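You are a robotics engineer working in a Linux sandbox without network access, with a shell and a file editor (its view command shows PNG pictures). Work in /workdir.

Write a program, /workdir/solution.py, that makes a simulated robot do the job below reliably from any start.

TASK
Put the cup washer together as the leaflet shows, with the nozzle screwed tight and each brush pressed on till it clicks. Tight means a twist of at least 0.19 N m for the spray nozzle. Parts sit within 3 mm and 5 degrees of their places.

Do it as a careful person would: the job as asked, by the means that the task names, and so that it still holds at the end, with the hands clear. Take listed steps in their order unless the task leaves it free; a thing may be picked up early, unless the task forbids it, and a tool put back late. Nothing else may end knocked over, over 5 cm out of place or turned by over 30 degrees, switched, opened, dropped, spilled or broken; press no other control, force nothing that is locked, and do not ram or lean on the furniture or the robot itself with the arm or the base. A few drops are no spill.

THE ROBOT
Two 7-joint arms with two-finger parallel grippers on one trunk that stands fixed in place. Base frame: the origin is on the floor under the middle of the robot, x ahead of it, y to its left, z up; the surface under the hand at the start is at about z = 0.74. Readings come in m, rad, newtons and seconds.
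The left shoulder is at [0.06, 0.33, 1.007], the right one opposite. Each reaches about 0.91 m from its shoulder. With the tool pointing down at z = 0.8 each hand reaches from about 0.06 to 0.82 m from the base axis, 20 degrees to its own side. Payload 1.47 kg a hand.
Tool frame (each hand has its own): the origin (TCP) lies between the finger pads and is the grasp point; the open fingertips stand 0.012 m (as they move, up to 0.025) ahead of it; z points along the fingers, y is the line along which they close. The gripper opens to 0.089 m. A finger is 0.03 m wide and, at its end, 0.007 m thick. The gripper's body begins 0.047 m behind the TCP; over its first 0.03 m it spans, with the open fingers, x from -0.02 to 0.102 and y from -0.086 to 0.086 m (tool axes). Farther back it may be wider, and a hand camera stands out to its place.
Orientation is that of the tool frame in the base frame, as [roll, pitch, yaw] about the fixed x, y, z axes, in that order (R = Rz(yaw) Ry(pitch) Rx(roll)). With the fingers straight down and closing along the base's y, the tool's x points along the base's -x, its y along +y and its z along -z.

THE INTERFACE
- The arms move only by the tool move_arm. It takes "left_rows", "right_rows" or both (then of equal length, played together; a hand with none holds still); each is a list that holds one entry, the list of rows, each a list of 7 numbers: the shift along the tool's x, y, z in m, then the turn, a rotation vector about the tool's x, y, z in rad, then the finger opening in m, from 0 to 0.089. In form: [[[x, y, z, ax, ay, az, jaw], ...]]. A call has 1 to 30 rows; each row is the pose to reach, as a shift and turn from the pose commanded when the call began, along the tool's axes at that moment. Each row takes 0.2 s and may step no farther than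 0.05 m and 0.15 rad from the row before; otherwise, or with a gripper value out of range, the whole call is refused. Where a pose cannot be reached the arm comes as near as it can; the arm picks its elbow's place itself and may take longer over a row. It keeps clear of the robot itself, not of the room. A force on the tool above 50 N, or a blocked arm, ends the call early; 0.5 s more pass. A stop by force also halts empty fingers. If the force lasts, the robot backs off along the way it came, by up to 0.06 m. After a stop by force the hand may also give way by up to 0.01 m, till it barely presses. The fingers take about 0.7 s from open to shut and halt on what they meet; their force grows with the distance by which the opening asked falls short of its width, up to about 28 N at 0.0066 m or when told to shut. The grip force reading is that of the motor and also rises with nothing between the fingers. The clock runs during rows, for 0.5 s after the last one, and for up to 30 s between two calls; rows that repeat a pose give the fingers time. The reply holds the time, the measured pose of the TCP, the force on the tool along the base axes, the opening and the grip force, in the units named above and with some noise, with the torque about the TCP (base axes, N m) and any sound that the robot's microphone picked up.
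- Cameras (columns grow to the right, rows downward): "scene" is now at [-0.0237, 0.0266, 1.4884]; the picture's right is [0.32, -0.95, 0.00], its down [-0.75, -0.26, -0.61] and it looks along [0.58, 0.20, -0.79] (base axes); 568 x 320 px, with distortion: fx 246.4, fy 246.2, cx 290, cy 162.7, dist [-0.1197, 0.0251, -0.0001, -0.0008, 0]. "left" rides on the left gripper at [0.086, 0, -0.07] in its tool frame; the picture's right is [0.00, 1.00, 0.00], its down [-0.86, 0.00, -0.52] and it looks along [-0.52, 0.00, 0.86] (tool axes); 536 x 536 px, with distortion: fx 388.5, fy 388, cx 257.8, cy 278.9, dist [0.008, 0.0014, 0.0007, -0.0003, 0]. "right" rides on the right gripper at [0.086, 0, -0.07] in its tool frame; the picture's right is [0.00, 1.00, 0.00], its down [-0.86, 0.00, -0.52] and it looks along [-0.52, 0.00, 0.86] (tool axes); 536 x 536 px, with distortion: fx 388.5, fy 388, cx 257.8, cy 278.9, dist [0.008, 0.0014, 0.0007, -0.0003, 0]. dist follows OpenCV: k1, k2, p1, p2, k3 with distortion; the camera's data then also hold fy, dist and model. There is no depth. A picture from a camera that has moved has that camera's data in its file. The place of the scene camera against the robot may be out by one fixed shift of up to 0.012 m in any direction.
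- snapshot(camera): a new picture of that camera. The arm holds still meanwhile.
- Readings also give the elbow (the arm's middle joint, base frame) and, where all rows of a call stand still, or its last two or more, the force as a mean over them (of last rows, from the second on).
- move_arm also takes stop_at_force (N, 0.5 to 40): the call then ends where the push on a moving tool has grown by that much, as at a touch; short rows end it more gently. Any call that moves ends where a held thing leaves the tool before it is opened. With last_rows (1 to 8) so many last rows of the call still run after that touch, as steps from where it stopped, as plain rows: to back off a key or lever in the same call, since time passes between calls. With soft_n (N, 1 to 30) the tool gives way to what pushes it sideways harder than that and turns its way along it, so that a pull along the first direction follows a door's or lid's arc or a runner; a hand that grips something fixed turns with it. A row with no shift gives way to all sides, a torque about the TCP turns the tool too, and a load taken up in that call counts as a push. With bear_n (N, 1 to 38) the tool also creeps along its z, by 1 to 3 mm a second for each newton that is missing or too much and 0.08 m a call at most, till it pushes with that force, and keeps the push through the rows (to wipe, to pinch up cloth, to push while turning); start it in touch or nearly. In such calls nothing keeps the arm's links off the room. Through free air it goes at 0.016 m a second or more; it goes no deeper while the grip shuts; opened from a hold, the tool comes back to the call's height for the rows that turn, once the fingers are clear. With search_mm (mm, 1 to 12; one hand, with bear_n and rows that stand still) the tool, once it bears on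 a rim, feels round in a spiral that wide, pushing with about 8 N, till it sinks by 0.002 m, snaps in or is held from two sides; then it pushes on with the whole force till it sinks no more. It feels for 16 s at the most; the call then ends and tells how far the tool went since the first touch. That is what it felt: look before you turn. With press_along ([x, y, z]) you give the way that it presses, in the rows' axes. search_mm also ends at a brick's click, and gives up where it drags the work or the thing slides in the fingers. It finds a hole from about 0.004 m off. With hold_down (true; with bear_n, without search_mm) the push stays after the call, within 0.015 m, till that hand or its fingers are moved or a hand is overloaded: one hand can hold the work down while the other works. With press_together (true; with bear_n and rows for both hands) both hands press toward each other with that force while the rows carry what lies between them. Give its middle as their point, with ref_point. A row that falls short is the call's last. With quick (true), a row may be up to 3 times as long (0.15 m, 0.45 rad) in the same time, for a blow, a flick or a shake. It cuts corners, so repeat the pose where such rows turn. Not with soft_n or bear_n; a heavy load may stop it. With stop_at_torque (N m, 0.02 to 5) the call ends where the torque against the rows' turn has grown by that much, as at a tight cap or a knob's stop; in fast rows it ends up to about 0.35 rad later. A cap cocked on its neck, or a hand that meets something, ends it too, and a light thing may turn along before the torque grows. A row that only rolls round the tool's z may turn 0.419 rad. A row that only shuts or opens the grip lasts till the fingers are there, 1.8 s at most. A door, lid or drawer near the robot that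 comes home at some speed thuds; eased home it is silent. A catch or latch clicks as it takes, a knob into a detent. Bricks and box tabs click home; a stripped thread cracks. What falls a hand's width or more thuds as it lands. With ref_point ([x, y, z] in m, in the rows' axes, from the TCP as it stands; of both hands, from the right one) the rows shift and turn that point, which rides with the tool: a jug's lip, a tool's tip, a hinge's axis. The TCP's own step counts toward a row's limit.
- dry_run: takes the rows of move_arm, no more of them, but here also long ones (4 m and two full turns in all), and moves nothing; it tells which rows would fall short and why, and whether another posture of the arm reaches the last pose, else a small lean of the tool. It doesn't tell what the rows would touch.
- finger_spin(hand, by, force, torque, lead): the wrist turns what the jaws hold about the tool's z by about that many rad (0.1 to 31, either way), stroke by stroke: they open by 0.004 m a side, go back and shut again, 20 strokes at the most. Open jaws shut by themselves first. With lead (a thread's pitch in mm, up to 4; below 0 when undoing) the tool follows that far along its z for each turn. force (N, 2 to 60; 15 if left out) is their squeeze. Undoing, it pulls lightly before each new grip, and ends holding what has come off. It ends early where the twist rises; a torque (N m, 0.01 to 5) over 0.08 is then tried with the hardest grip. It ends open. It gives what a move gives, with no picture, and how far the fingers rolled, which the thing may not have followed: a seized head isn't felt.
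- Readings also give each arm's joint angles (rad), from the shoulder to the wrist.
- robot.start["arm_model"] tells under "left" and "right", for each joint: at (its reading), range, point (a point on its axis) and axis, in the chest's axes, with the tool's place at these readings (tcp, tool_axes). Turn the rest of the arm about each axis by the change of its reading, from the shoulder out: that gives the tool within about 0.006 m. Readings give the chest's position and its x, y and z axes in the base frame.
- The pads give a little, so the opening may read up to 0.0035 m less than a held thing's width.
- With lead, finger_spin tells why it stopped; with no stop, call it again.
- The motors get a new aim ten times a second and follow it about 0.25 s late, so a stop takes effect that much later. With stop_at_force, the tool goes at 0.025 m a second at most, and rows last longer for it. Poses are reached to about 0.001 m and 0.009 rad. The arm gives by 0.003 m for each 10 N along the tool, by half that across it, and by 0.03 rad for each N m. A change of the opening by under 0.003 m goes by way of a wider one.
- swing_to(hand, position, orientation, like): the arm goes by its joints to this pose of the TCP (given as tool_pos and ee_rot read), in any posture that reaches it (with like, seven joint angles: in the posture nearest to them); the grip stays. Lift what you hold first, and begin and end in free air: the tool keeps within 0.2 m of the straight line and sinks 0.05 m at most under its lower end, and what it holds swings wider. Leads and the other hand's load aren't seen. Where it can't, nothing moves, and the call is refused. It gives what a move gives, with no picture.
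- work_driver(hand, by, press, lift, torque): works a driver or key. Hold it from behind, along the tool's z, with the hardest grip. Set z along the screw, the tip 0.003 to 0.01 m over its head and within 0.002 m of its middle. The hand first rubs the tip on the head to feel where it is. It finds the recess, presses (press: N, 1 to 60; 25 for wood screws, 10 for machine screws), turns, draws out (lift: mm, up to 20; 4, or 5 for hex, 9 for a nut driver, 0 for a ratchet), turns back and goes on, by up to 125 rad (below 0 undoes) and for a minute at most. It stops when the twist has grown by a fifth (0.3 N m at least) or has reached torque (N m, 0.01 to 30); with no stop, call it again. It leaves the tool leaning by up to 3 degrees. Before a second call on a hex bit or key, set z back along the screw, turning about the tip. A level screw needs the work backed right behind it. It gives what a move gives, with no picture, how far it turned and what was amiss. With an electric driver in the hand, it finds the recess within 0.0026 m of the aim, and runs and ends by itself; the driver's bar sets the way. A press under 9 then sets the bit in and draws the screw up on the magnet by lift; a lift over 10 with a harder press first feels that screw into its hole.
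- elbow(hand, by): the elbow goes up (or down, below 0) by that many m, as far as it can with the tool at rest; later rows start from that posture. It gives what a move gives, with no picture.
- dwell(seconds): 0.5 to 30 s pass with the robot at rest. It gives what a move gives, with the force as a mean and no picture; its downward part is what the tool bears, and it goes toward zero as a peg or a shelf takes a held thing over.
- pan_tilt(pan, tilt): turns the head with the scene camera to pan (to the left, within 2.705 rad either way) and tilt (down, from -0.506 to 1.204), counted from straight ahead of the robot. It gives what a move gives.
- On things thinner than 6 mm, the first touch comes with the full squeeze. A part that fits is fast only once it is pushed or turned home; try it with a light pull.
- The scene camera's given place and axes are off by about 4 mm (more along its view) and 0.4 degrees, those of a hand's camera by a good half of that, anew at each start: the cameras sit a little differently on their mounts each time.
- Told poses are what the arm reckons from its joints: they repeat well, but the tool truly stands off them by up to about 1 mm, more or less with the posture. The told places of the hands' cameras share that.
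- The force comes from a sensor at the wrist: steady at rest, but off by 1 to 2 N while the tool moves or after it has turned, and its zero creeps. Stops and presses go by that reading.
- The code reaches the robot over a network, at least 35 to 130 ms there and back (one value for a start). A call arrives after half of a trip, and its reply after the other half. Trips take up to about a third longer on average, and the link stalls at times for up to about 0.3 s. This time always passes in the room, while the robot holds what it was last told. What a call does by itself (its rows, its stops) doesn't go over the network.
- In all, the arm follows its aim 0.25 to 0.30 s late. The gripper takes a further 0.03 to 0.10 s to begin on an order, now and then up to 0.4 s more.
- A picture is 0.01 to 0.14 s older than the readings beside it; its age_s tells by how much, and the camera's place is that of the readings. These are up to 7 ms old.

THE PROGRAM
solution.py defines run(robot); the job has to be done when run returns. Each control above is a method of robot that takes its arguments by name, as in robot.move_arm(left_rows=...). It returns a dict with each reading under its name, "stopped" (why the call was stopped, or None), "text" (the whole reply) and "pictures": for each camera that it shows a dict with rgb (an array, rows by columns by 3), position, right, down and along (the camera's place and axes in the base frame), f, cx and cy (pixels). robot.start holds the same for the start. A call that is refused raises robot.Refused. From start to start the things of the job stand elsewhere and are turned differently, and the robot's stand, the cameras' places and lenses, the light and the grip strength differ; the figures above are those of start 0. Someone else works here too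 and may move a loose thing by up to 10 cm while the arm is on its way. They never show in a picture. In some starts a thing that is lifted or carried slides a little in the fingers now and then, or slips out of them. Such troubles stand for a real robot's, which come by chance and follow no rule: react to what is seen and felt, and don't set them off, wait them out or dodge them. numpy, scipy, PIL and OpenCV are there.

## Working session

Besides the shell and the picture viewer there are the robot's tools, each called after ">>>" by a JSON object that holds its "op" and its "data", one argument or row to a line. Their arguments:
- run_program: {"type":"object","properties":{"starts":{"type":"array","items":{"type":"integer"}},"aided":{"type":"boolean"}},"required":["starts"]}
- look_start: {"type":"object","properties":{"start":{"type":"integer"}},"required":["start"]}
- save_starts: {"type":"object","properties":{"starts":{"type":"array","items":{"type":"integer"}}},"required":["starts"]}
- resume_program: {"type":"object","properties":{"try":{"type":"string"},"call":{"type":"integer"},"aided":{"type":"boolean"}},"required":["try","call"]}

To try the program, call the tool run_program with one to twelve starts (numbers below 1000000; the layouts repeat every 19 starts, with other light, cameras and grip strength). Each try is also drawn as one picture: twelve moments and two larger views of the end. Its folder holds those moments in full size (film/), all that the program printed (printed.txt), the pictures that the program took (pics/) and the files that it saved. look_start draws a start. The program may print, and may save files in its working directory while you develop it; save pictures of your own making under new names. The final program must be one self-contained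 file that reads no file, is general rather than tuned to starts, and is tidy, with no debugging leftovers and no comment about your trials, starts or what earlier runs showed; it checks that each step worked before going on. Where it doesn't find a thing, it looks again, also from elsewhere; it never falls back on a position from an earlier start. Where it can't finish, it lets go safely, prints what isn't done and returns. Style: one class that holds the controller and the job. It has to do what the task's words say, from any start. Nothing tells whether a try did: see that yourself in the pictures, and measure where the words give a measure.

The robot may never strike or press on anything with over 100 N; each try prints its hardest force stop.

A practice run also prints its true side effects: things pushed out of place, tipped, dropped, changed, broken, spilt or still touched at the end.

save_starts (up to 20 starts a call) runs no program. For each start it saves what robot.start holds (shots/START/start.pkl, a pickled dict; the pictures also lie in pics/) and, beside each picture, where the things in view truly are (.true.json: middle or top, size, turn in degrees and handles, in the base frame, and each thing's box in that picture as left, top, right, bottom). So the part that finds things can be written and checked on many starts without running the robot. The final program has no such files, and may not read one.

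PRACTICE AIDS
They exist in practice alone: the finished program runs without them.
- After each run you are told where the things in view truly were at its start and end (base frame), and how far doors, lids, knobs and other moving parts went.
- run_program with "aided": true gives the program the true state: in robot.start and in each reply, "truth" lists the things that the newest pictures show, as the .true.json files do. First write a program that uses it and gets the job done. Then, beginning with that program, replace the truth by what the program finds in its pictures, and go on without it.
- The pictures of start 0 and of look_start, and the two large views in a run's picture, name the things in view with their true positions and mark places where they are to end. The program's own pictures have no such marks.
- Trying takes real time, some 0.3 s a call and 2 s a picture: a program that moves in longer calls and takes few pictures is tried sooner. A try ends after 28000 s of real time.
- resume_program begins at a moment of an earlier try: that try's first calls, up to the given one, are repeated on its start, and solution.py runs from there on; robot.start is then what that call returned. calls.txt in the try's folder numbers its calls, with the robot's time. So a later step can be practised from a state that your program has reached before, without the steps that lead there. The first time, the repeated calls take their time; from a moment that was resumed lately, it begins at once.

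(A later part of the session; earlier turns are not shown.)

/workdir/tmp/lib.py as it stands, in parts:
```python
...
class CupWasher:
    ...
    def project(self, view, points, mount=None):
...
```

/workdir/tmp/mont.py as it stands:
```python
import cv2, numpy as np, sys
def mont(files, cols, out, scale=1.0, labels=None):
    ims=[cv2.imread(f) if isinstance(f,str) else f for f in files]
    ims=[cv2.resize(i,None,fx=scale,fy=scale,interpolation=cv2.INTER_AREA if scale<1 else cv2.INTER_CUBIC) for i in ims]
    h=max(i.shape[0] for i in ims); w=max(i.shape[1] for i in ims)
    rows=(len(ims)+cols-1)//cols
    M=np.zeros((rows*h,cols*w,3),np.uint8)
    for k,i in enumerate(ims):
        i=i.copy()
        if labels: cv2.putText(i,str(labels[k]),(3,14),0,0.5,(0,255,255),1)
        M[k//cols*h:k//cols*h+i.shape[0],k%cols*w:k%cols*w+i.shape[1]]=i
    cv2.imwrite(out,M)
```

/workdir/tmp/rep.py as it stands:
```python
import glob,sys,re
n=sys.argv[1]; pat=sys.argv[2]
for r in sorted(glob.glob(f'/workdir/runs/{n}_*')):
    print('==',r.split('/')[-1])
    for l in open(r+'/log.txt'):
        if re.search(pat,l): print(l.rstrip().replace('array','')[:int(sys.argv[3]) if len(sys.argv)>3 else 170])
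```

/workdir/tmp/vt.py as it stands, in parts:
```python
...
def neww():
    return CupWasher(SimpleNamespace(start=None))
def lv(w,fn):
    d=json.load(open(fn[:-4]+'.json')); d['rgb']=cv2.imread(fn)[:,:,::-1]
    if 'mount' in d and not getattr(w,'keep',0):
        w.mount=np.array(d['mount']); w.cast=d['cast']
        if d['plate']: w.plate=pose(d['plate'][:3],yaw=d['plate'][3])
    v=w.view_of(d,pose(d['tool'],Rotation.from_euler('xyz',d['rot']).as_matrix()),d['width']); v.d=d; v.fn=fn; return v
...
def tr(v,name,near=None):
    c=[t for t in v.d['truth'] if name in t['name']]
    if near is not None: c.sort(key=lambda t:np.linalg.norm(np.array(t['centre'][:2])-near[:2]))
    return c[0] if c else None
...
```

```bash
cd /workdir/tmp; python - <<'E'
from vt import *
ims=[]
for r,ks in (('2',(24,26,27,29)),('6',(25,27,28,35))):
    for k in ks:
        w=neww(); v=lv(w,glob.glob(f'/workdir/runs/014_start{r}/d%03d_*.png'%k)[0]); t=tr(v,'nozzle'); c=w.project(v,np.array(t['centre'])); H=80; K=2.5
        ims.append(cv2.warpAffine(np.ascontiguousarray(v.d['rgb'][:,:,::-1]),np.array([[K,0,-(c[0]-H)*K],[0,K,-(c[1]-H)*K]]),(400,400),flags=cv2.INTER_CUBIC)[::-1,::-1]); print(t)
mont(ims,4,'a.png',1)
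E
python rep.py 014 'held (tall|short)|SETBACK|left the tool' 150 | awk '/==/{print;next} /SETBACK|left the/{print;next} {split($0,a,"\\(\\["); split(a[2],b,"\\]"); n=split(b[1],e,","); m=0; for(i=1;i<=n;i++){x=e[i]<0?-e[i]:e[i]; if(x>m)m=x}; if(m>2.2)print}' | grep -v "no clear\|pinned"
```

```text
{'name': 'spray nozzle', 'centre': [0.526, -0.019, 0.751], 'size': [0.025, 0.024, 0.022], 'yaw': 153.0, 'tilt': 0, 'foot_top_z': [0.74, 0.762]}
{'name': 'spray nozzle', 'centre': [0.544, -0.049, 0.751], 'size': [0.025, 0.024, 0.022], 'yaw': -117.0, 'tilt': 180, 'foot_top_z': [0.74, 0.762]}
{'name': 'spray nozzle', 'centre': [0.544, -0.049, 0.751], 'size': [0.025, 0.024, 0.022], 'yaw': -117.0, 'tilt': 180, 'foot_top_z': [0.74, 0.762]}
{'name': 'spray nozzle', 'centre': [0.544, -0.049, 0.751], 'size': [0.025, 0.024, 0.022], 'yaw': -117.0, 'tilt': 180, 'foot_top_z': [0.74, 0.762]}
{'name': 'spray nozzle', 'centre': [0.534, 0.322, 0.751], 'size': [0.025, 0.024, 0.022], 'yaw': -98.0, 'tilt': 129, 'foot_top_z': [0.731, 0.771]}
{'name': 'spray nozzle', 'centre': [0.534, 0.322, 0.751], 'size': [0.025, 0.024, 0.022], 'yaw': -98.0, 'tilt': 129, 'foot_top_z': [0.731, 0.771]}
{'name': 'spray nozzle', 'centre': [0.534, 0.326, 0.783], 'size': [0.025, 0.024, 0.022], 'yaw': -96.0, 'tilt': 128, 'foot_top_z': [0.763, 0.804]}
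{'name': 'spray nozzle', 'centre': [0.609, 0.375, 0.774], 'size': [0.025, 0.024, 0.022], 'yaw': -15.0, 'tilt': 180, 'foot_top_z': [0.763, 0.785]}
== 014_start1
  71.5 SETBACK the strainer slipped out of the fingers
 341.7 held tall brush [ 0.5816 -0.0837  0.7877] yaw -33.2 tilt 0.0 q -1.00 s -1.00 ('err', ([ 0.6, -1.7,  5.7]), 57.0, 0)
 347.1 held tall brush [0.527  0.1571 0.7867] yaw -29.6 tilt 0.2 q -1.00 s -1.00 ('err', ([ 2. , -1.1,  5.7]), 60.0, 0)
 414.0 held short brush [0.5265 0.0981 0.7873] yaw -120.3 tilt 0.2 q -1.00 s -1.00 ('err', ([ 0.5, -2.6, 11.8]), -30.0, 1)
 525.8 SETBACK the short brush would not go on
 558.7 held short brush [0.5259 0.0986 0.7878] yaw -119.9 tilt 0.1 q -1.00 s -1.00 ('err', ([-0.2, -2.4,  0.3]), -31.0, 0)
== 014_start11
 342.2 held tall brush [0.68   0.2042 0.8012] yaw 10.0 tilt 1.1 q -1.00 s -1.00 ('err', ([ 0.7, -0.2, 25.2]), 93.0, 1)
 343.4 held tall brush [0.6783 0.2085 0.795 ] yaw 10.1 tilt 0.7 q -1.00 s -1.00 ('err', ([-0.6,  2.4, 19. ]), 92.0, 2)
 344.6 held tall brush [0.6738 0.2059 0.7862] yaw 9.9 tilt 0.1 q -1.00 s -1.00 ('err', ([-2.1,  0.9, 10.2]), 91.0, 1)
== 014_start12
 328.2 held tall brush [0.5971 0.0336 0.7884] yaw -13.6 tilt 0.0 q -1.00 s -1.00 ('err', ([ 1.1, -1.4, 17.4]), 78.0, 1)
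 332.2 held tall brush [0.5756 0.2058 0.7875] yaw -10.1 tilt 0.3 q -1.00 s -1.00 ('err', ([ 1.3, -0.9, 17.5]), 82.0, 0)
 437.7 SETBACK the tall brush would not go on
== 014_start13
== 014_start2
  74.4 SETBACK the strainer is not seated on the post
 127.4   ! move_arm ['stopped in row 7 (left hand): the held thing left the tool; the commanded pose is now the measured one'] [0.5327 0.0393 0.9183] 
 127.4 SETBACK the nozzle slipped out of the fingers
== 014_start3
== 014_start4
  76.0 SETBACK the strainer is not seated on the post
== 014_start5
 124.8   ! move_arm ['stopped in row 7 (left hand): the held thing left the tool; the commanded pose is now the measured one'] [ 0.6446 -0.1205  0.801
 124.8 SETBACK the nozzle slipped out of the fingers
== 014_start6
  79.3 SETBACK the strainer is not seated on the post
 150.3   ! move_arm ['stopped in row 10 (left hand): the held thing left the tool; the commanded pose is now the measured one'] [0.5372 0.341  0.8369]
 150.3 SETBACK the nozzle slipped out of the fingers
 168.3 SETBACK the nozzle could not be made out between the fingers
 196.7   ! move_arm ['stopped in row 17 (left hand): the held thing left the tool; the commanded pose is now the measured one'] [0.6224 0.3949 0.8622]
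 196.7 SETBACK the nozzle slipped out of the fingers
 211.2 SETBACK the fingers met something beside the nozzle
== 014_start7
  76.5 SETBACK the strainer is not seated on the post
== 014_start8
== 014_start9
```

View /workdir/tmp/a.png

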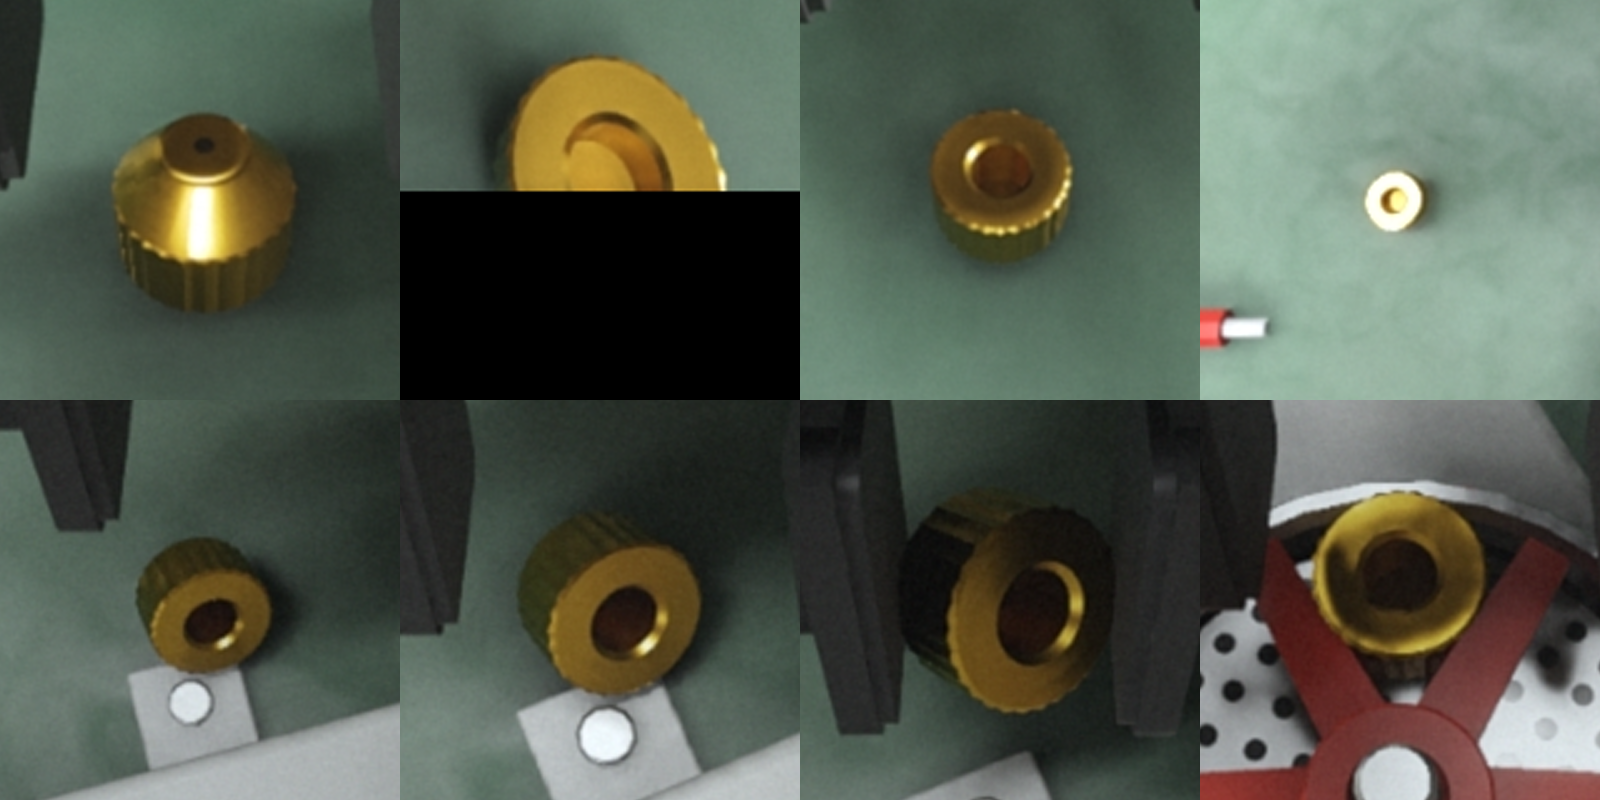

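```bash
cd /workdir && cat build.py && cat src/head.py && cat src/motion.py
```

```text
import sys
r=lambda n:open(f'/workdir/src/{n}.py').read()
body=r('head')+'\n\nclass CupWasher:\n    """The arm\'s controller, the vision and the job."""\n\n'+r('motion')+r('vision')+r('find')+r('job')
open('/workdir/tmp/lib.py','w').write(body)
open('/workdir/solution.py','w').write(body+(r('dev') if 'dev' in sys.argv else '\n\ndef run(robot):\n    CupWasher(robot).run()\n'))
for i,l in enumerate(body.split('\n')):
    if len(l)>120: print('long',i+1,len(l),l.strip()[:60])
print(len(body.split('\n')),'lines')
"""Puts the cup washer together as its leaflet shows: strainer, star, nozzle, tall brush, two short brushes.

The left arm does the work and finds everything with its hand camera. Lengths are in m, angles in rad.
"""

from types import SimpleNamespace

import cv2
import numpy as np
from scipy.ndimage import distance_transform_edt, gaussian_filter1d, map_coordinates
from scipy.spatial.transform import Rotation

UP = np.array([0.0, 0.0, 1.0])
TABLE = 0.74

SHOULDER = {"left": np.array([0.06, 0.33, 1.007]), "right": np.array([0.06, -0.33, 1.007])}
REACH = 0.632
ROLL_LIMIT = np.radians(150)
CAMERA = np.array([0.086, 0.0, -0.07])
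SIGHT = np.array([-0.517, 0.0, 0.856])
OPEN = 0.089
MARGIN = 0.025

# The washer's base has its origin on the table under the post, and its x along the row of pegs.
DECK = 0.016
POST_TOP = 0.063
PEG_TOP = 0.035
BASE_PEGS = (0.146, 0.088, 0.204)
REST_PEGS = (0.088, 0.0, -0.088)
NOZZLE_TIGHT = 0.052
TWIST = 0.26


def turn(vector):
    return Rotation.from_rotvec(vector).as_matrix()


def wrap(angle):
    return (angle + np.pi) % (2 * np.pi) - np.pi


def ramp(value, low, high):
    return np.clip((value - low) / (high - low), 0.0, 1.0)


def pose(position, axes=None, yaw=0.0):
    return SimpleNamespace(p=np.array(position, float), R=turn(yaw * UP) if axes is None else axes)


def placed(frame, points):
    return frame.p + np.asarray(points) @ frame.R.T


def joined(frame, inner):
    return pose(placed(frame, inner.p), frame.R @ inner.R)


def inverse(frame):
    return pose(-frame.p @ frame.R, frame.R.T)


def raised(frame, height):
    return pose(frame.p + height * UP, frame.R)


def apart(one, other):
    return np.linalg.norm((one.p - other.p)[:2])


def yaw_of(frame):
    return np.arctan2(frame.R[1, 0], frame.R[0, 0])


def tilt_of(frame):
    return np.arccos(min(1.0, abs(frame.R[2, 2])))


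def attitude(heading, tilt=0.0):
    """Axes of a tool that points down, with its camera toward heading and its fingers tilted that way."""
    return Rotation.from_euler("ZY", [heading, -tilt]).as_matrix() @ np.diag([1.0, -1.0, -1.0])


def bearing(position, hand="left"):
    return np.arctan2(*(position - SHOULDER[hand])[1::-1])


def unpacked(tool, near):
    """A tool pose as position, heading (in the turn nearest to near) and lean (a level rotation vector)."""
    lean = np.cross(-UP, tool.R[:, 2]) / np.sinc(tilt_of(tool) / np.pi)
    return np.r_[tool.p, near + wrap(yaw_of(pose(tool.p, turn(-lean) @ tool.R)) - near), lean]


def packed(values):
    return pose(values[:3], turn(values[4:]) @ attitude(values[3]))


def stretch(tool):
    """How far the left arm has to stretch from shoulder to wrist for this pose."""
    arm = tool.p - 0.2467 * tool.R[:, 2] - SHOULDER["left"]
    along = arm @ tool.R[:, 2]
    return np.hypot(along, np.linalg.norm(arm - along * tool.R[:, 2]) - 0.0767)


def fingertip(opening):
    """How far the fingertips stand ahead of the TCP."""
    return np.interp(opening, [0.024, 0.035, 0.05, 0.07, 0.089], [0.0252, 0.0244, 0.0228, 0.0185, 0.012])


def outside(first, second):
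    """Signed distance from a corner, given those from its two faces."""
    return np.hypot(np.maximum(first, 0), np.maximum(second, 0)) + np.minimum(np.maximum(first, second), 0)


def block(xs, ys, zs):
    return np.array([[x, y, z] for x in xs for y in ys for z in zs], float)


def lathe(*rings):
    """Corner points of a round convex body, from (radius, height) pairs."""
    angles = np.linspace(0, 2 * np.pi, 32, endpoint=False)
    return np.array([[r * np.cos(a), r * np.sin(a), z] for r, z in rings for a in angles])


# A shape is a set of convex solids in its own frame, whose origin lies under its axis.
# Seeking: its footprint at the height "level" is matched to the feature "colour" and has to score "enough".
# Fitting: the outline of "solids" above "sill" is matched to the feature "look"; "hides" only cover things.
# Handling: the point "ahead" of the TCP goes to the height "grasp" on its axis, with the fingers open by "jaw";
# they then measure "width". Turns by "pitch" leave it as it was.
PLATE = SimpleNamespace(
    name="base", colour="pale", level=DECK, cell=0.004, turns=np.arange(0, 180, 3), enough=0.6,
    look="bright", sill=0.0134,
    solids=[np.vstack([block([-0.0593 + inset, 0.2357 - inset], [inset - 0.0576, 0.0576 - inset], [z])
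                       for inset, z in ((0, 0), (0, 0.0135), (0.0007, 0.0153), (0.0025, DECK))])],
    hides=[lathe((0.053, DECK), (0.053, 0.033)), block([0.074, 0.102], [0.055, 0.085], [0.008]),
           block([0.074, 0.102], [-0.055, -0.085], [0.008])])
REST = SimpleNamespace(
    name="brush rest", colour="wood", level=DECK, cell=0.002, turns=np.arange(-90, 90, 3), enough=0.35,
    look="grain", sill=0.0, solids=[block([-0.125, 0.125], [-0.03, 0.03], [DECK])], hides=[])
STRAINER = SimpleNamespace(
    name="strainer", colour="dots", level=0.003, cell=0.001, turns=[0], enough=0.3,
    look="dots", sill=0.0, solids=[lathe((r, 0.003)) for r in (0.0185, 0.0265, 0.0345, 0.0405)],
    hides=[lathe((0.0125, 0.0), (0.0125, 0.016))], slack=[0.004, 0.004, 0.002, 0.03, 0.03, 0],
    radius=0.0455, height=0.016, grasp=0.0045, ahead=0.025, jaw=0.042, width=0.0245, pitch=np.radians(10))
STAR_ARM = np.r_[block([0.011], [-0.0048, 0.0048], [0.0, 0.0102]), block([0.0429], [-0.0034, 0.0034], [0.0, 0.0065])]
STAR = SimpleNamespace(
    name="star", colour="red", level=0.007, cell=0.002, turns=np.arange(0, 60, 5), enough=0.4,
    look="red", sill=0.0, hides=[], slack=[0.004, 0.004, 0.002, 0.03, 0.03, 0.1],
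    solids=[lathe((0.0122, 0.0), (0.0122, 0.016))] + [STAR_ARM @ turn(k * np.pi / 3 * UP) for k in range(6)],
    radius=0.043, height=0.016, grasp=0.0102, ahead=0.025, jaw=0.036, width=0.0245, pitch=np.radians(60))
NOZZLE = SimpleNamespace(
    name="nozzle", colour="brass", level=0.013, cell=0.001, turns=[0], enough=0.3,
    look="brass", sill=0.0, solids=[lathe((0.0124, 0.0), (0.0124, 0.0115), (0.006, 0.022))], hides=[],
    slack=[0.004, 0.004, 0, 0, 0, 0],
    radius=0.0125, height=0.022, grasp=0.0025, ahead=0.025, jaw=0.042, width=0.0245, pitch=np.radians(10))
TALL_BRUSH, SHORT_BRUSH = BRUSHES = [SimpleNamespace(
    name=name, radius=0.0245, height=height, grasp=height - 0.022, ahead=0.0, jaw=0.074, width=0.0485,
    pitch=np.radians(10)) for name, height in (("tall brush", 0.16), ("short brush", 0.125))]
    def __init__(self, robot):
        self.robot, self.state = robot, robot.start
        self.jaw = {"left": OPEN, "right": OPEN}
        self.clicked = False
        self.mount, self.cast = np.zeros(6), 0.0
        self.plate = self.rest = self.load = None
        self.room, self.decoys = [], []
        self.parts = [SimpleNamespace(shape=shape, frame=None, seat=None, hold=None, source=None, done=False)
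                      for shape in (STRAINER, STAR, NOZZLE, TALL_BRUSH, SHORT_BRUSH, SHORT_BRUSH)]

    # ------------------------------------------------------------------ moving

    def call(self, control, **arguments):
        """Use a control of the robot; note clicks, and raise if the held part is gone."""
        self.state = getattr(self.robot, control)(**arguments)
        self.clicked |= any("snap" in line or "click" in line
                            for line in self.state["text"].splitlines() if line.startswith("heard"))
        if self.load and self.width() < 0.6 * self.load.shape.width:
            part, self.load = self.load, None
            fallen = joined(self.tool(), part.hold)
            part.frame = pose([*fallen.p[:2], TABLE + self.support(fallen.p)])
            raise RuntimeError(f"the {part.shape.name} slipped out of the fingers")
        return self.state

    def tool(self, hand="left"):
        axes = Rotation.from_euler("xyz", self.state[f"{hand}_ee_rot"]).as_matrix()
        return pose(self.state[f"{hand}_tool_pos"], axes)

    def width(self):
        return self.state["left_gripper_width"]

    def posture(self, hand="left"):
        """The tool's pose unpacked, with its heading counted as far round as the last joint has turned."""
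        tool, roll = self.tool(hand), self.state[f"{hand}_joint angles"][6]
        return unpacked(tool, bearing(tool.p, hand) + (roll if hand == "left" else -roll))

    def follow(self, way, step, hand="left", **options):
        """Run along a line of unpacked poses; tell whether the tool got to its end."""
        legs = np.diff(way, axis=0)
        effort = np.maximum(np.linalg.norm(legs[:, :3], axis=1) / step, np.linalg.norm(legs[:, 3:], axis=1) / 0.13)
        effort = np.r_[0, np.cumsum(effort + 1e-6)]
        stations = np.r_[np.linspace(0, effort[-1], int(np.ceil(effort[-1])) + 1)[1:], effort[-1]]
        goals = [packed(values) for values in np.stack([np.interp(stations, effort, c) for c in way.T], 1)]
        calls = np.ceil(len(goals) / (30 if np.linalg.norm(way[-1, 3:] - way[0, 3:]) < 2.6 else 20))
        for batch in np.array_split(goals, calls):
            back = inverse(self.tool(hand))
            rows = [[*row.p, *Rotation.from_matrix(row.R).as_rotvec(), self.jaw[hand]]
                    for row in (joined(back, goal) for goal in batch)]
            reply = self.call("move_arm", **{f"{hand}_rows": [np.array(rows).tolist()]}, **options)
            if reply["stopped"] and "left the tool" not in reply["stopped"]:
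                return False
            if np.linalg.norm(self.tool(hand).p - batch[-1].p) > 0.015:
                return False
        return True

    def move(self, goal, step=0.02, **options):
        """Go straight to a pose nearby."""
        start = self.posture()
        return self.follow(np.array([start, unpacked(goal, start[3])]), step, **options)

    def rise(self, height, step=0.02):
        goal = raised(self.tool(), height)
        if not any(self.move(goal, step) for _ in range(3)):
            raise RuntimeError("the hand could not rise")

    def stay(self, rows=1, **options):
        return self.call("move_arm", left_rows=[[[0, 0, 0, 0, 0, 0, self.jaw["left"]]] * rows], **options)

    def set_jaw(self, opening):
        if opening != self.jaw["left"]:
            self.jaw["left"] = opening
            self.stay()

    def upright_elbow(self):
        """Put the elbow over the line from shoulder to wrist, where it keeps off the wall."""
        joints = np.array(self.state["left_joint angles"])
        if abs(joints[2]) > 0.15:
            like = joints * [1, 1, 0, 1, 0, 1, 1] + [joints[2], 0, 0, 0, 0, 0, 0]
            try:
                self.call("swing_to", hand="left", position=list(self.state["left_tool_pos"]),
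                          orientation=list(self.state["left_ee_rot"]), like=like.tolist())
            except self.robot.Refused:
                self.call("elbow", hand="left", by=0.02)

    # ------------------------------------------------------------------ keeping clear of things

    def obstacles(self, skip=None):
        """Rounded blocks on the table: x, y, yaw, half length, half width, corner radius, top, and backward lean."""
        def box(frame, x, length, width, corner, top):
            return [*placed(frame, [x, 0, 0])[:2], yaw_of(frame), length, width, corner, frame.p[2] + top, 0]

        rows = [[0, 0, 0, 2, 2, 0, TABLE - MARGIN, 0]] + self.room
        if self.plate:
            rows += [box(self.plate, 0.088, 0.1475, 0.0576, 0, DECK), box(self.plate, 0.088, 0.014, 0.085, 0, 0.009),
                     box(self.plate, 0, 0, 0, 0.053, 0.033), box(self.plate, 0, 0, 0, 0.005, POST_TOP),
                     box(self.plate, 0.146, 0.058, 0, 0.006, PEG_TOP)]
        if self.rest:
            rows += [box(self.rest, 0, 0.125, 0.03, 0, DECK), box(self.rest, 0, 0.088, 0, 0.006, PEG_TOP)]
        return np.array(rows + [box(part.frame, 0, 0, 0, part.shape.radius, part.shape.height) for part in self.parts
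                                if part.frame and part is not skip and part is not self.load])

    def body(self, opening):
        """The hand and its load as rounded level discs: centre in the tool's frame, flat radius, round radius."""
        half, tip = opening / 2, fingertip(opening)
        side = np.array(
            [(x, half + 0.0036, tip - z, 0, 0.004) for x in (-0.0115, -0.004, 0.004, 0.0115) for z in (0.004, 0.011)]
            + [(x, half + 0.006, tip - 0.022, 0, 0.0075) for x in (-0.008, 0.008)]
            + [(x, half + 0.01, -0.01, 0, 0.012) for x in (-0.006, 0.006)]
            + [(0, half + 0.024, -0.04, 0, 0.018), (0, half + 0.022, -0.065, 0, 0.02), (0, 0.028, -0.11, 0, 0.04),
               (0.087, 0.008, -0.062, 0, 0.016), (0.055, 0.008, -0.062, 0, 0.016), (0.08, 0.005, -0.09, 0, 0.022),
               (0, 0, -0.15, 0, 0.045), (0, 0, -0.2, 0, 0.05), (0, 0, -0.26, 0, 0.055)])
        load = [[*self.load.hold.p, self.load.shape.radius, 0]] if self.load else []
        return np.vstack([side, side * [1, -1, 1, 1, 1]] + load)

    @staticmethod
    def gaps(tool, body, obstacles, lifts=(0.0,)):
        """The free distance to each obstacle, for the tool raised by each of the lifts."""
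        x, y, yaw, length, width, corner, top, lean = obstacles.T
        centres = placed(tool, body[:, :3]) + np.asarray(lifts)[:, None, None] * UP
        ahead, left = centres[..., :1] - x - lean * (centres[..., 2:] - TABLE), centres[..., 1:2] - y
        along, across = ahead * np.cos(yaw) + left * np.sin(yaw), left * np.cos(yaw) - ahead * np.sin(yaw)
        aside = outside(np.abs(along) - length, np.abs(across) - width) - corner - body[:, 3:4]
        return (outside(aside, centres[..., 2:] - top) - body[:, 4:]).min(1)

    def choose(self, goals, opening, headroom=0.0, prefer=None, skip=None):
        """Of these tool poses, one in reach that leaves the hand room, leans little and has the preferred heading."""
        body, obstacles = self.body(opening), self.obstacles(skip)
        prefer = self.posture()[3] if prefer is None else prefer

        def cost(goal):
            heading = unpacked(goal, bearing(goal.p))[3]
            farthest = max(stretch(goal), stretch(raised(goal, headroom)))
            if abs(heading - bearing(goal.p)) > ROLL_LIMIT or farthest > REACH:
                return np.inf
            gaps = self.gaps(goal, body, obstacles)[0]
            crowding = 4000 * np.maximum(0.022 - gaps, 0) ** 2 + 500 * np.maximum(0.003 - gaps, 0)
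            return crowding.sum() + 2 * tilt_of(goal) + 0.1 * abs(heading - prefer)

        costs = [cost(goal) for goal in goals]
        if min(costs) == np.inf:
            raise RuntimeError("the place is out of the arm's reach")
        return goals[int(np.argmin(costs))]

    def route(self, goal, turning):
        """The straight way to goal, arched just enough to clear everything, and its cost.

        The hand turns between the two given shares of the way.
        """
        first, last = self.posture(), unpacked(goal, bearing(goal.p))
        shares = np.linspace(0, 1, 41)
        way = first + (last - first) * np.stack([shares] * 3 + [ramp(shares, *turning)] * 4, 1)
        body, obstacles, lifts = self.body(self.width()), self.obstacles(), np.arange(0, 0.36, 0.012)
        ends = [(end, self.gaps(end, body, obstacles)[0]) for end in (self.tool(), goal)]
        for values in way[1:-1]:
            tool = packed(values)
            margin = np.minimum(MARGIN, np.min([gaps + 0.3 * apart(tool, end) for end, gaps in ends], 0)) - 0.002
            clear = (self.gaps(tool, body, obstacles, lifts) >= margin).all(1)
            values[2] += lifts[np.argmax(clear)] if clear.any() else 1.0
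        for i in range(len(way)):
            for k in range(i + 2, len(way)):
                way[i:k + 1, 2] = np.maximum(way[i:k + 1, 2], np.linspace(way[i, 2], way[k, 2], k + 1 - i))
        overreach = max(0, max(stretch(packed(values)) for values in way) - REACH - 0.005)
        return way, way[:, 2].max() + 10 * overreach + 0.02 * (turning != (0, 1))

    def travel(self, goal):
        """Go to a pose in free air by a clear way."""
        way, cost = min((self.route(goal, turning) for turning in ((0, 1), (0, 0.3), (0.7, 1))), key=lambda r: r[1])
        if cost > 1.6:
            raise RuntimeError("there is no clear way for the hand")
        if not self.follow(way, 0.025):
            raise RuntimeError(f"the arm fell short on its way ({self.state['stopped'] or 'out of reach'})")

    def look_at(self, point, distance, heading):
        """Take a picture of a point from about this far, with the camera on the side of heading if there is room."""
        outward = np.cross(attitude(bearing(point))[:, 0], UP)
        views = [turn(lean * outward) @ attitude(heading + swing)
                 for lean in np.radians([0, 10, 20, 30]) for swing in np.radians(np.arange(-180, 180, 20))]
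        self.travel(self.choose([pose(point - axes @ (CAMERA + distance * SIGHT), axes) for axes in views],
                                self.width(), prefer=heading))
        return self.snapshot()
```

```bash
cd /workdir && cat src/vision.py && cat src/find.py
```

```text
    # ------------------------------------------------------------------ pictures

    def snapshot(self):
        picture = self.robot.snapshot(camera="left")["pictures"]["left"]
        return self.view_of(picture, self.tool(), self.width())

    def view_of(self, picture, tool, opening):
        """Bundle a hand camera's picture with its geometry and the area that the fingers cover."""
        u, _, v = np.linalg.svd(np.array([picture["right"], picture["down"], picture["along"]], float))
        view = SimpleNamespace(
            rgb=cv2.GaussianBlur(np.float32(picture["rgb"]), (0, 0), 0.7), looks={}, tool=tool,
            place=np.array(picture["position"], float), axes=u @ v, dist=picture.get("dist", [0.0] * 5),
            focal=np.array([picture["f"], picture.get("fy", picture["f"])]),
            centre=np.array([picture["cx"], picture["cy"]]))
        half, tip = opening / 2, fingertip(opening)
        finger = [block([-0.0155, 0.0155], [half, half + 0.0075], [tip, tip - 0.02]),
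                  block([-0.0155, 0.0155], [half, half + 0.0125], [tip - 0.016, tip - 0.06]),
                  np.r_[block([-0.016, 0.016], [half, half + 0.02], [tip - 0.042]),
                        block([-0.02, 0.02], [min(half, 0.012), half + 0.04], [-0.05])]]
        view.fingers = self.shadow(view, [placed(tool, part * [1, side, 1]) for part in finger for side in (1, -1)])
        return view

    def camera(self, view, mount=None):
        """The camera's place and axes, corrected for how it sits on its mount."""
        mount = self.mount if mount is None else mount
        return view.place + view.tool.R @ mount[:3], view.axes @ turn(view.tool.R @ mount[3:]).T

    def project(self, view, points, mount=None):
        place, axes = self.camera(view, mount)
        local = (np.asarray(points) - place) @ axes.T
        flat = np.clip(local[..., :2] / np.maximum(local[..., 2:], 1e-3), -6, 6)
        x, y = flat[..., 0], flat[..., 1]
        k1, k2, p1, p2, k3 = view.dist
        square = np.minimum(x * x + y * y, 1.5)
        gain = 1 + square * (k1 + square * (k2 + square * k3)) + 2 * (p1 * y + p2 * x)
        return np.stack([x * gain + p2 * square, y * gain + p1 * square], -1) * view.focal + view.centre

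    def shadow(self, view, solids):
        """The pixels that these convex solids cover."""
        mask = np.zeros(view.rgb.shape[:2], np.float32)
        for solid in solids:
            cv2.fillConvexPoly(mask, cv2.convexHull(np.int32(np.round(16 * self.project(view, solid)))), 1, shift=4)
        return mask

    @staticmethod
    def sample(image, pixels, outside=0.0):
        return map_coordinates(image, [pixels[..., 1], pixels[..., 0]], order=1, cval=outside)

    def balance(self, view):
        """Take the light's colour cast from the green table top."""
        red, green, blue = np.log(view.rgb + 6).transpose(2, 0, 1)
        table = (green - (red + blue) / 2 > 0.08) & (np.abs(red - blue) < 0.5) & (green > np.log(50))
        if table.sum() > 2000:
            self.cast = float(np.median((red - blue)[table])) / 2

    def look(self, view, name):
        """A feature picture that is high on one kind of surface."""
        if name not in view.looks:
            red, green, blue = np.log(view.rgb + 6).transpose(2, 0, 1)
            red, blue = red - green - self.cast, blue - green + self.cast
            lit = ramp(view.rgb.max(2), 12, 30)
            grey, spot = view.rgb.mean(2), np.ones((17, 17))
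            neutral = ramp(np.abs(red - blue), 0.3, 0.18) * ramp(red + blue, 0.3, 0.15)
            view.looks[name] = np.float32({
                "table": lambda: ramp(red + blue, -0.06, -0.14) * ramp(np.abs(red - blue), 0.36, 0.24) * lit,
                "pale": lambda: ramp(red + blue, -0.17, -0.05) * neutral * ramp(grey, 40, 90),
                "light": lambda: grey,
                "bright": lambda: (view.rgb @ [1, -0.8, 1]) / 150,
                "wood": lambda: ramp(red, 0.0, 0.13) * ramp(red, 0.5, 0.35) * ramp(blue, 0.0, -0.1) * lit,
                "grain": lambda: (view.rgb @ [1.5, -1, 0]) / 100,
                "red": lambda: ramp(red, 0.1, 0.5) * ramp(blue + 0.5 * red, -0.2, 0.05) * lit,
                "brass": lambda: ramp(red - blue, 0.25, 0.75) * ramp(blue + 0.5 * red, 0.0, -0.2) * lit,
                "blue": lambda: ramp(blue - red, 0.25, 0.7) * lit,
                "dots": lambda: ramp(cv2.morphologyEx(np.log(grey + 6), cv2.MORPH_BLACKHAT, spot), 0.1, 0.8),
            }[name]())
        return view.looks[name]

    # ------------------------------------------------------------------ fitting shapes to pictures

    def outline(self, view, shape, frame, covers):
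        """Points of the shape's visible outline in its own frame, and their outward normals in the picture."""
        points, onward = [], []
        for solid in shape.solids:
            hull = cv2.convexHull(np.float32(self.project(view, placed(frame, solid))), returnPoints=False)[:, 0]
            corners = solid[np.r_[hull, hull[0]]]
            along = np.r_[0, np.cumsum(np.linalg.norm(np.diff(corners, axis=0), axis=1))]
            stations = np.arange(0, along[-1] - 1e-4, 0.001)
            points.append(np.stack([np.interp(stations, along, c) for c in corners.T], 1))
            onward.append(np.stack([np.interp(stations + 1e-4, along, c) for c in corners.T], 1))
        points, onward = np.vstack(points), np.vstack(onward)
        pixels = self.project(view, placed(frame, points))
        tangents = self.project(view, placed(frame, onward)) - pixels
        normals = tangents[:, ::-1] * [1, -1] / (np.linalg.norm(tangents, axis=1, keepdims=True) + 1e-9)
        hidden = view.fingers + self.shadow(view, [placed(frame, s) for s in shape.hides] + list(covers))
        seen = sum(self.sample(hidden, pixels + k * normals, 1.0) for k in (-3, 0, 3)) < 0.5
        seen &= points[:, 2] >= shape.sill
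        if shape.look != "dots":
            silhouette = self.shadow(view, [placed(frame, s) for s in shape.solids])
            seen &= self.sample(silhouette, pixels + 2.5 * normals) < 0.5
        return points[seen], pixels[seen], normals[seen]

    def edges(self, view, shape, frame, covers, reach):
        """Search the picture along the outline's normals, up to reach pixels to either side."""
        points, pixels, normals = self.outline(view, shape, frame, covers)
        steps = np.arange(-reach - 4, reach + 4.1, 0.25)
        profiles = self.sample(self.look(view, shape.look), pixels[:, None] + steps[:, None] * normals[:, None])
        if shape.look == "dots":
            response = gaussian_filter1d(profiles, 6, axis=1) - 1.4 * gaussian_filter1d(profiles, 24, axis=1) / 2
        else:
            response = -16 * gaussian_filter1d(profiles, 4, axis=1, order=1)
        best = np.argmax(response * ramp(np.abs(steps), 2.5 * reach, 0.5 * reach) * (np.abs(steps) <= reach), axis=1)
        strength = ramp(response[np.arange(len(best)), best], 0.08, 0.4)
        bleed = 0.5 if shape.look in ("red", "brass", "blue") else 0.0
        return points, normals, pixels + (steps[best, None] - bleed) * normals, strength

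    def fit(self, views, shape, frame, slack, covers=(), reaches=(12, 7, 4, 3, 3), calibrate=False):
        """Refine a pose, within its slack (three shifts, three turns); also tell what share of the outline fits."""
        scale = np.r_[slack, np.repeat([0.002, 0.004], 3) * calibrate]
        mount, change = self.mount, np.zeros(12)

        def guess(values):
            values = values * scale
            return pose(frame.p + values[:3], turn(values[3:6]) @ frame.R), mount + values[6:]

        def misses(values):
            moved, seat = guess(values)
            return np.concatenate([((self.project(view, placed(moved, points), seat) - found) * normals).sum(1)
                                   for view, (points, normals, found, _) in zip(views, marks)])

        for reach in reaches:
            moved, self.mount = guess(change)
            marks = [self.edges(view, shape, moved, covers, reach) for view in views]
            strength = np.concatenate([mark[3] for mark in marks])
            for _ in range(4):
                miss = misses(change)
                slopes = np.stack([(misses(change + 0.01 * e) - miss) * 100 if s else 0 * miss
                                   for e, s in zip(np.eye(12), scale)], 1)
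                weighted = slopes.T * 0.3 * strength / (1 + (4 * miss / reach) ** 2)
                change = change - np.linalg.solve(weighted @ slopes + np.eye(12), weighted @ miss + change)
        moved, self.mount = guess(change)
        moved.quality = float(np.sum(strength * (np.abs(misses(change)) < 1.5)) / max(len(strength), 25))
        return moved

    # ------------------------------------------------------------------ finding things

    def share(self, view, look, points):
        """The mean of a feature where these points appear."""
        return self.sample(self.look(view, look), self.project(view, points)).mean()

    def top_view(self, views, look, centre, half, level, cell):
        """A feature as seen from straight above at one height: the grid, its highest value, and where it was seen."""
        steps = np.arange(-half, half, cell)
        grid = np.stack(np.meshgrid(centre[0] + steps, centre[1] + steps, [TABLE + level], indexing="ij"), -1)[:, :, 0]
        value, seen = np.zeros((2, len(steps), len(steps)), np.float32)
        for view in views:
            pixels = self.project(view, grid)
            clear = self.sample(1 - view.fingers, pixels)
            value = np.maximum(value, clear * self.sample(self.look(view, look), pixels))
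            seen = np.maximum(seen, clear)
        return grid, value, seen

    @staticmethod
    def stencil(shape, yaw):
        """The shape's footprint and the border around it, as two averaging kernels."""
        size = int(np.ceil((max(np.linalg.norm(s[:, :2], axis=1).max() for s in shape.solids) + 0.014) / shape.cell))
        inside = np.zeros((2 * size + 1, 2 * size + 1), np.float32)
        for solid in shape.solids:
            flat = (solid @ turn(yaw * UP).T)[:, 1::-1] / shape.cell + size
            hull = cv2.convexHull(np.int32(np.round(16 * flat)))
            if shape is STRAINER:
                cv2.polylines(inside, [hull], True, 1, 2, shift=4)
            else:
                cv2.fillConvexPoly(inside, hull, 1, shift=4)
        gap = distance_transform_edt(inside == 0) * shape.cell
        border = np.float32((gap > 0) & (gap < 0.0035) if shape is STRAINER else (gap > 0.003) & (gap < 0.013))
        return inside / inside.sum(), border / border.sum()

    def seek(self, views, shape, centre, half, lift=0.0, shun=()):
        """The level pose near centre at which the shape's footprint best matches its colour, with a score up to 1."""
        grid, value, seen = self.top_view(views, shape.colour, centre, half, shape.level + lift, shape.cell)
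        allowed = np.ones(value.shape, bool)
        for spot in shun:
            allowed &= np.linalg.norm(grid[..., :2] - spot[:2], axis=2) > 0.025
        best = pose(centre)
        best.score = -1.0
        for yaw in np.radians(shape.turns):
            inside, border = self.stencil(shape, yaw)
            within = cv2.filter2D(value, -1, inside, borderType=cv2.BORDER_CONSTANT)
            around = cv2.filter2D(value + 0.1 * (1 - seen), -1, border, borderType=cv2.BORDER_CONSTANT)
            if shape is STRAINER:
                score = 1.5 * (within - around) / (within + around + 0.08)
            else:
                score = within - around * (3 if shape is NOZZLE else 1)
            index = np.unravel_index(np.argmax(score * allowed), score.shape)
            if score[index] > best.score:
                best = pose([*grid[index][:2], TABLE + lift], yaw=yaw)
                best.score = float(score[index])
        return best

    def orifice(self, view, frame):
        """Shift a nozzle's pose sideways onto its dark spray hole; the hole's contrast becomes the pose's quality."""
        top = placed(frame, [0, 0, NOZZLE.height + 0.001])
        steps = np.arange(-0.008, 0.00801, 0.0002)
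        grid = top + steps[:, None, None] * frame.R[:, 0] + steps[None, :, None] * frame.R[:, 1]
        patch = np.log(self.sample(view.rgb[..., :2].mean(2), self.project(view, grid)) + 6)
        core = cv2.GaussianBlur(patch, (0, 0), 3)
        rim = [np.roll(core, (int(round(13 * np.cos(a))), int(round(13 * np.sin(a)))), (0, 1))
               for a in np.arange(12) * np.pi / 6]
        near = np.hypot(steps[:, None], steps[None, :]) < 0.005
        contrast = ((np.min(rim, 0) + np.mean(rim, 0)) / 2 - core) * near
        index = np.unravel_index(np.argmax(contrast), contrast.shape)
        moved = pose(frame.p + grid[index] - top, frame.R)
        moved.quality = float(ramp(contrast[index], 0.05, 0.35) * ramp(frame.quality, 0.05, 0.25))
        return moved

    def measure(self, view, shape, frame, slack):
        """Fit a small part in a close picture; the quality runs from 0 to 1."""
        found = self.fit([view], shape, frame, slack)
        if shape is STRAINER:
            found.quality = min(1.0, found.quality / 0.4)
        return self.orifice(view, found) if shape is NOZZLE else found
```

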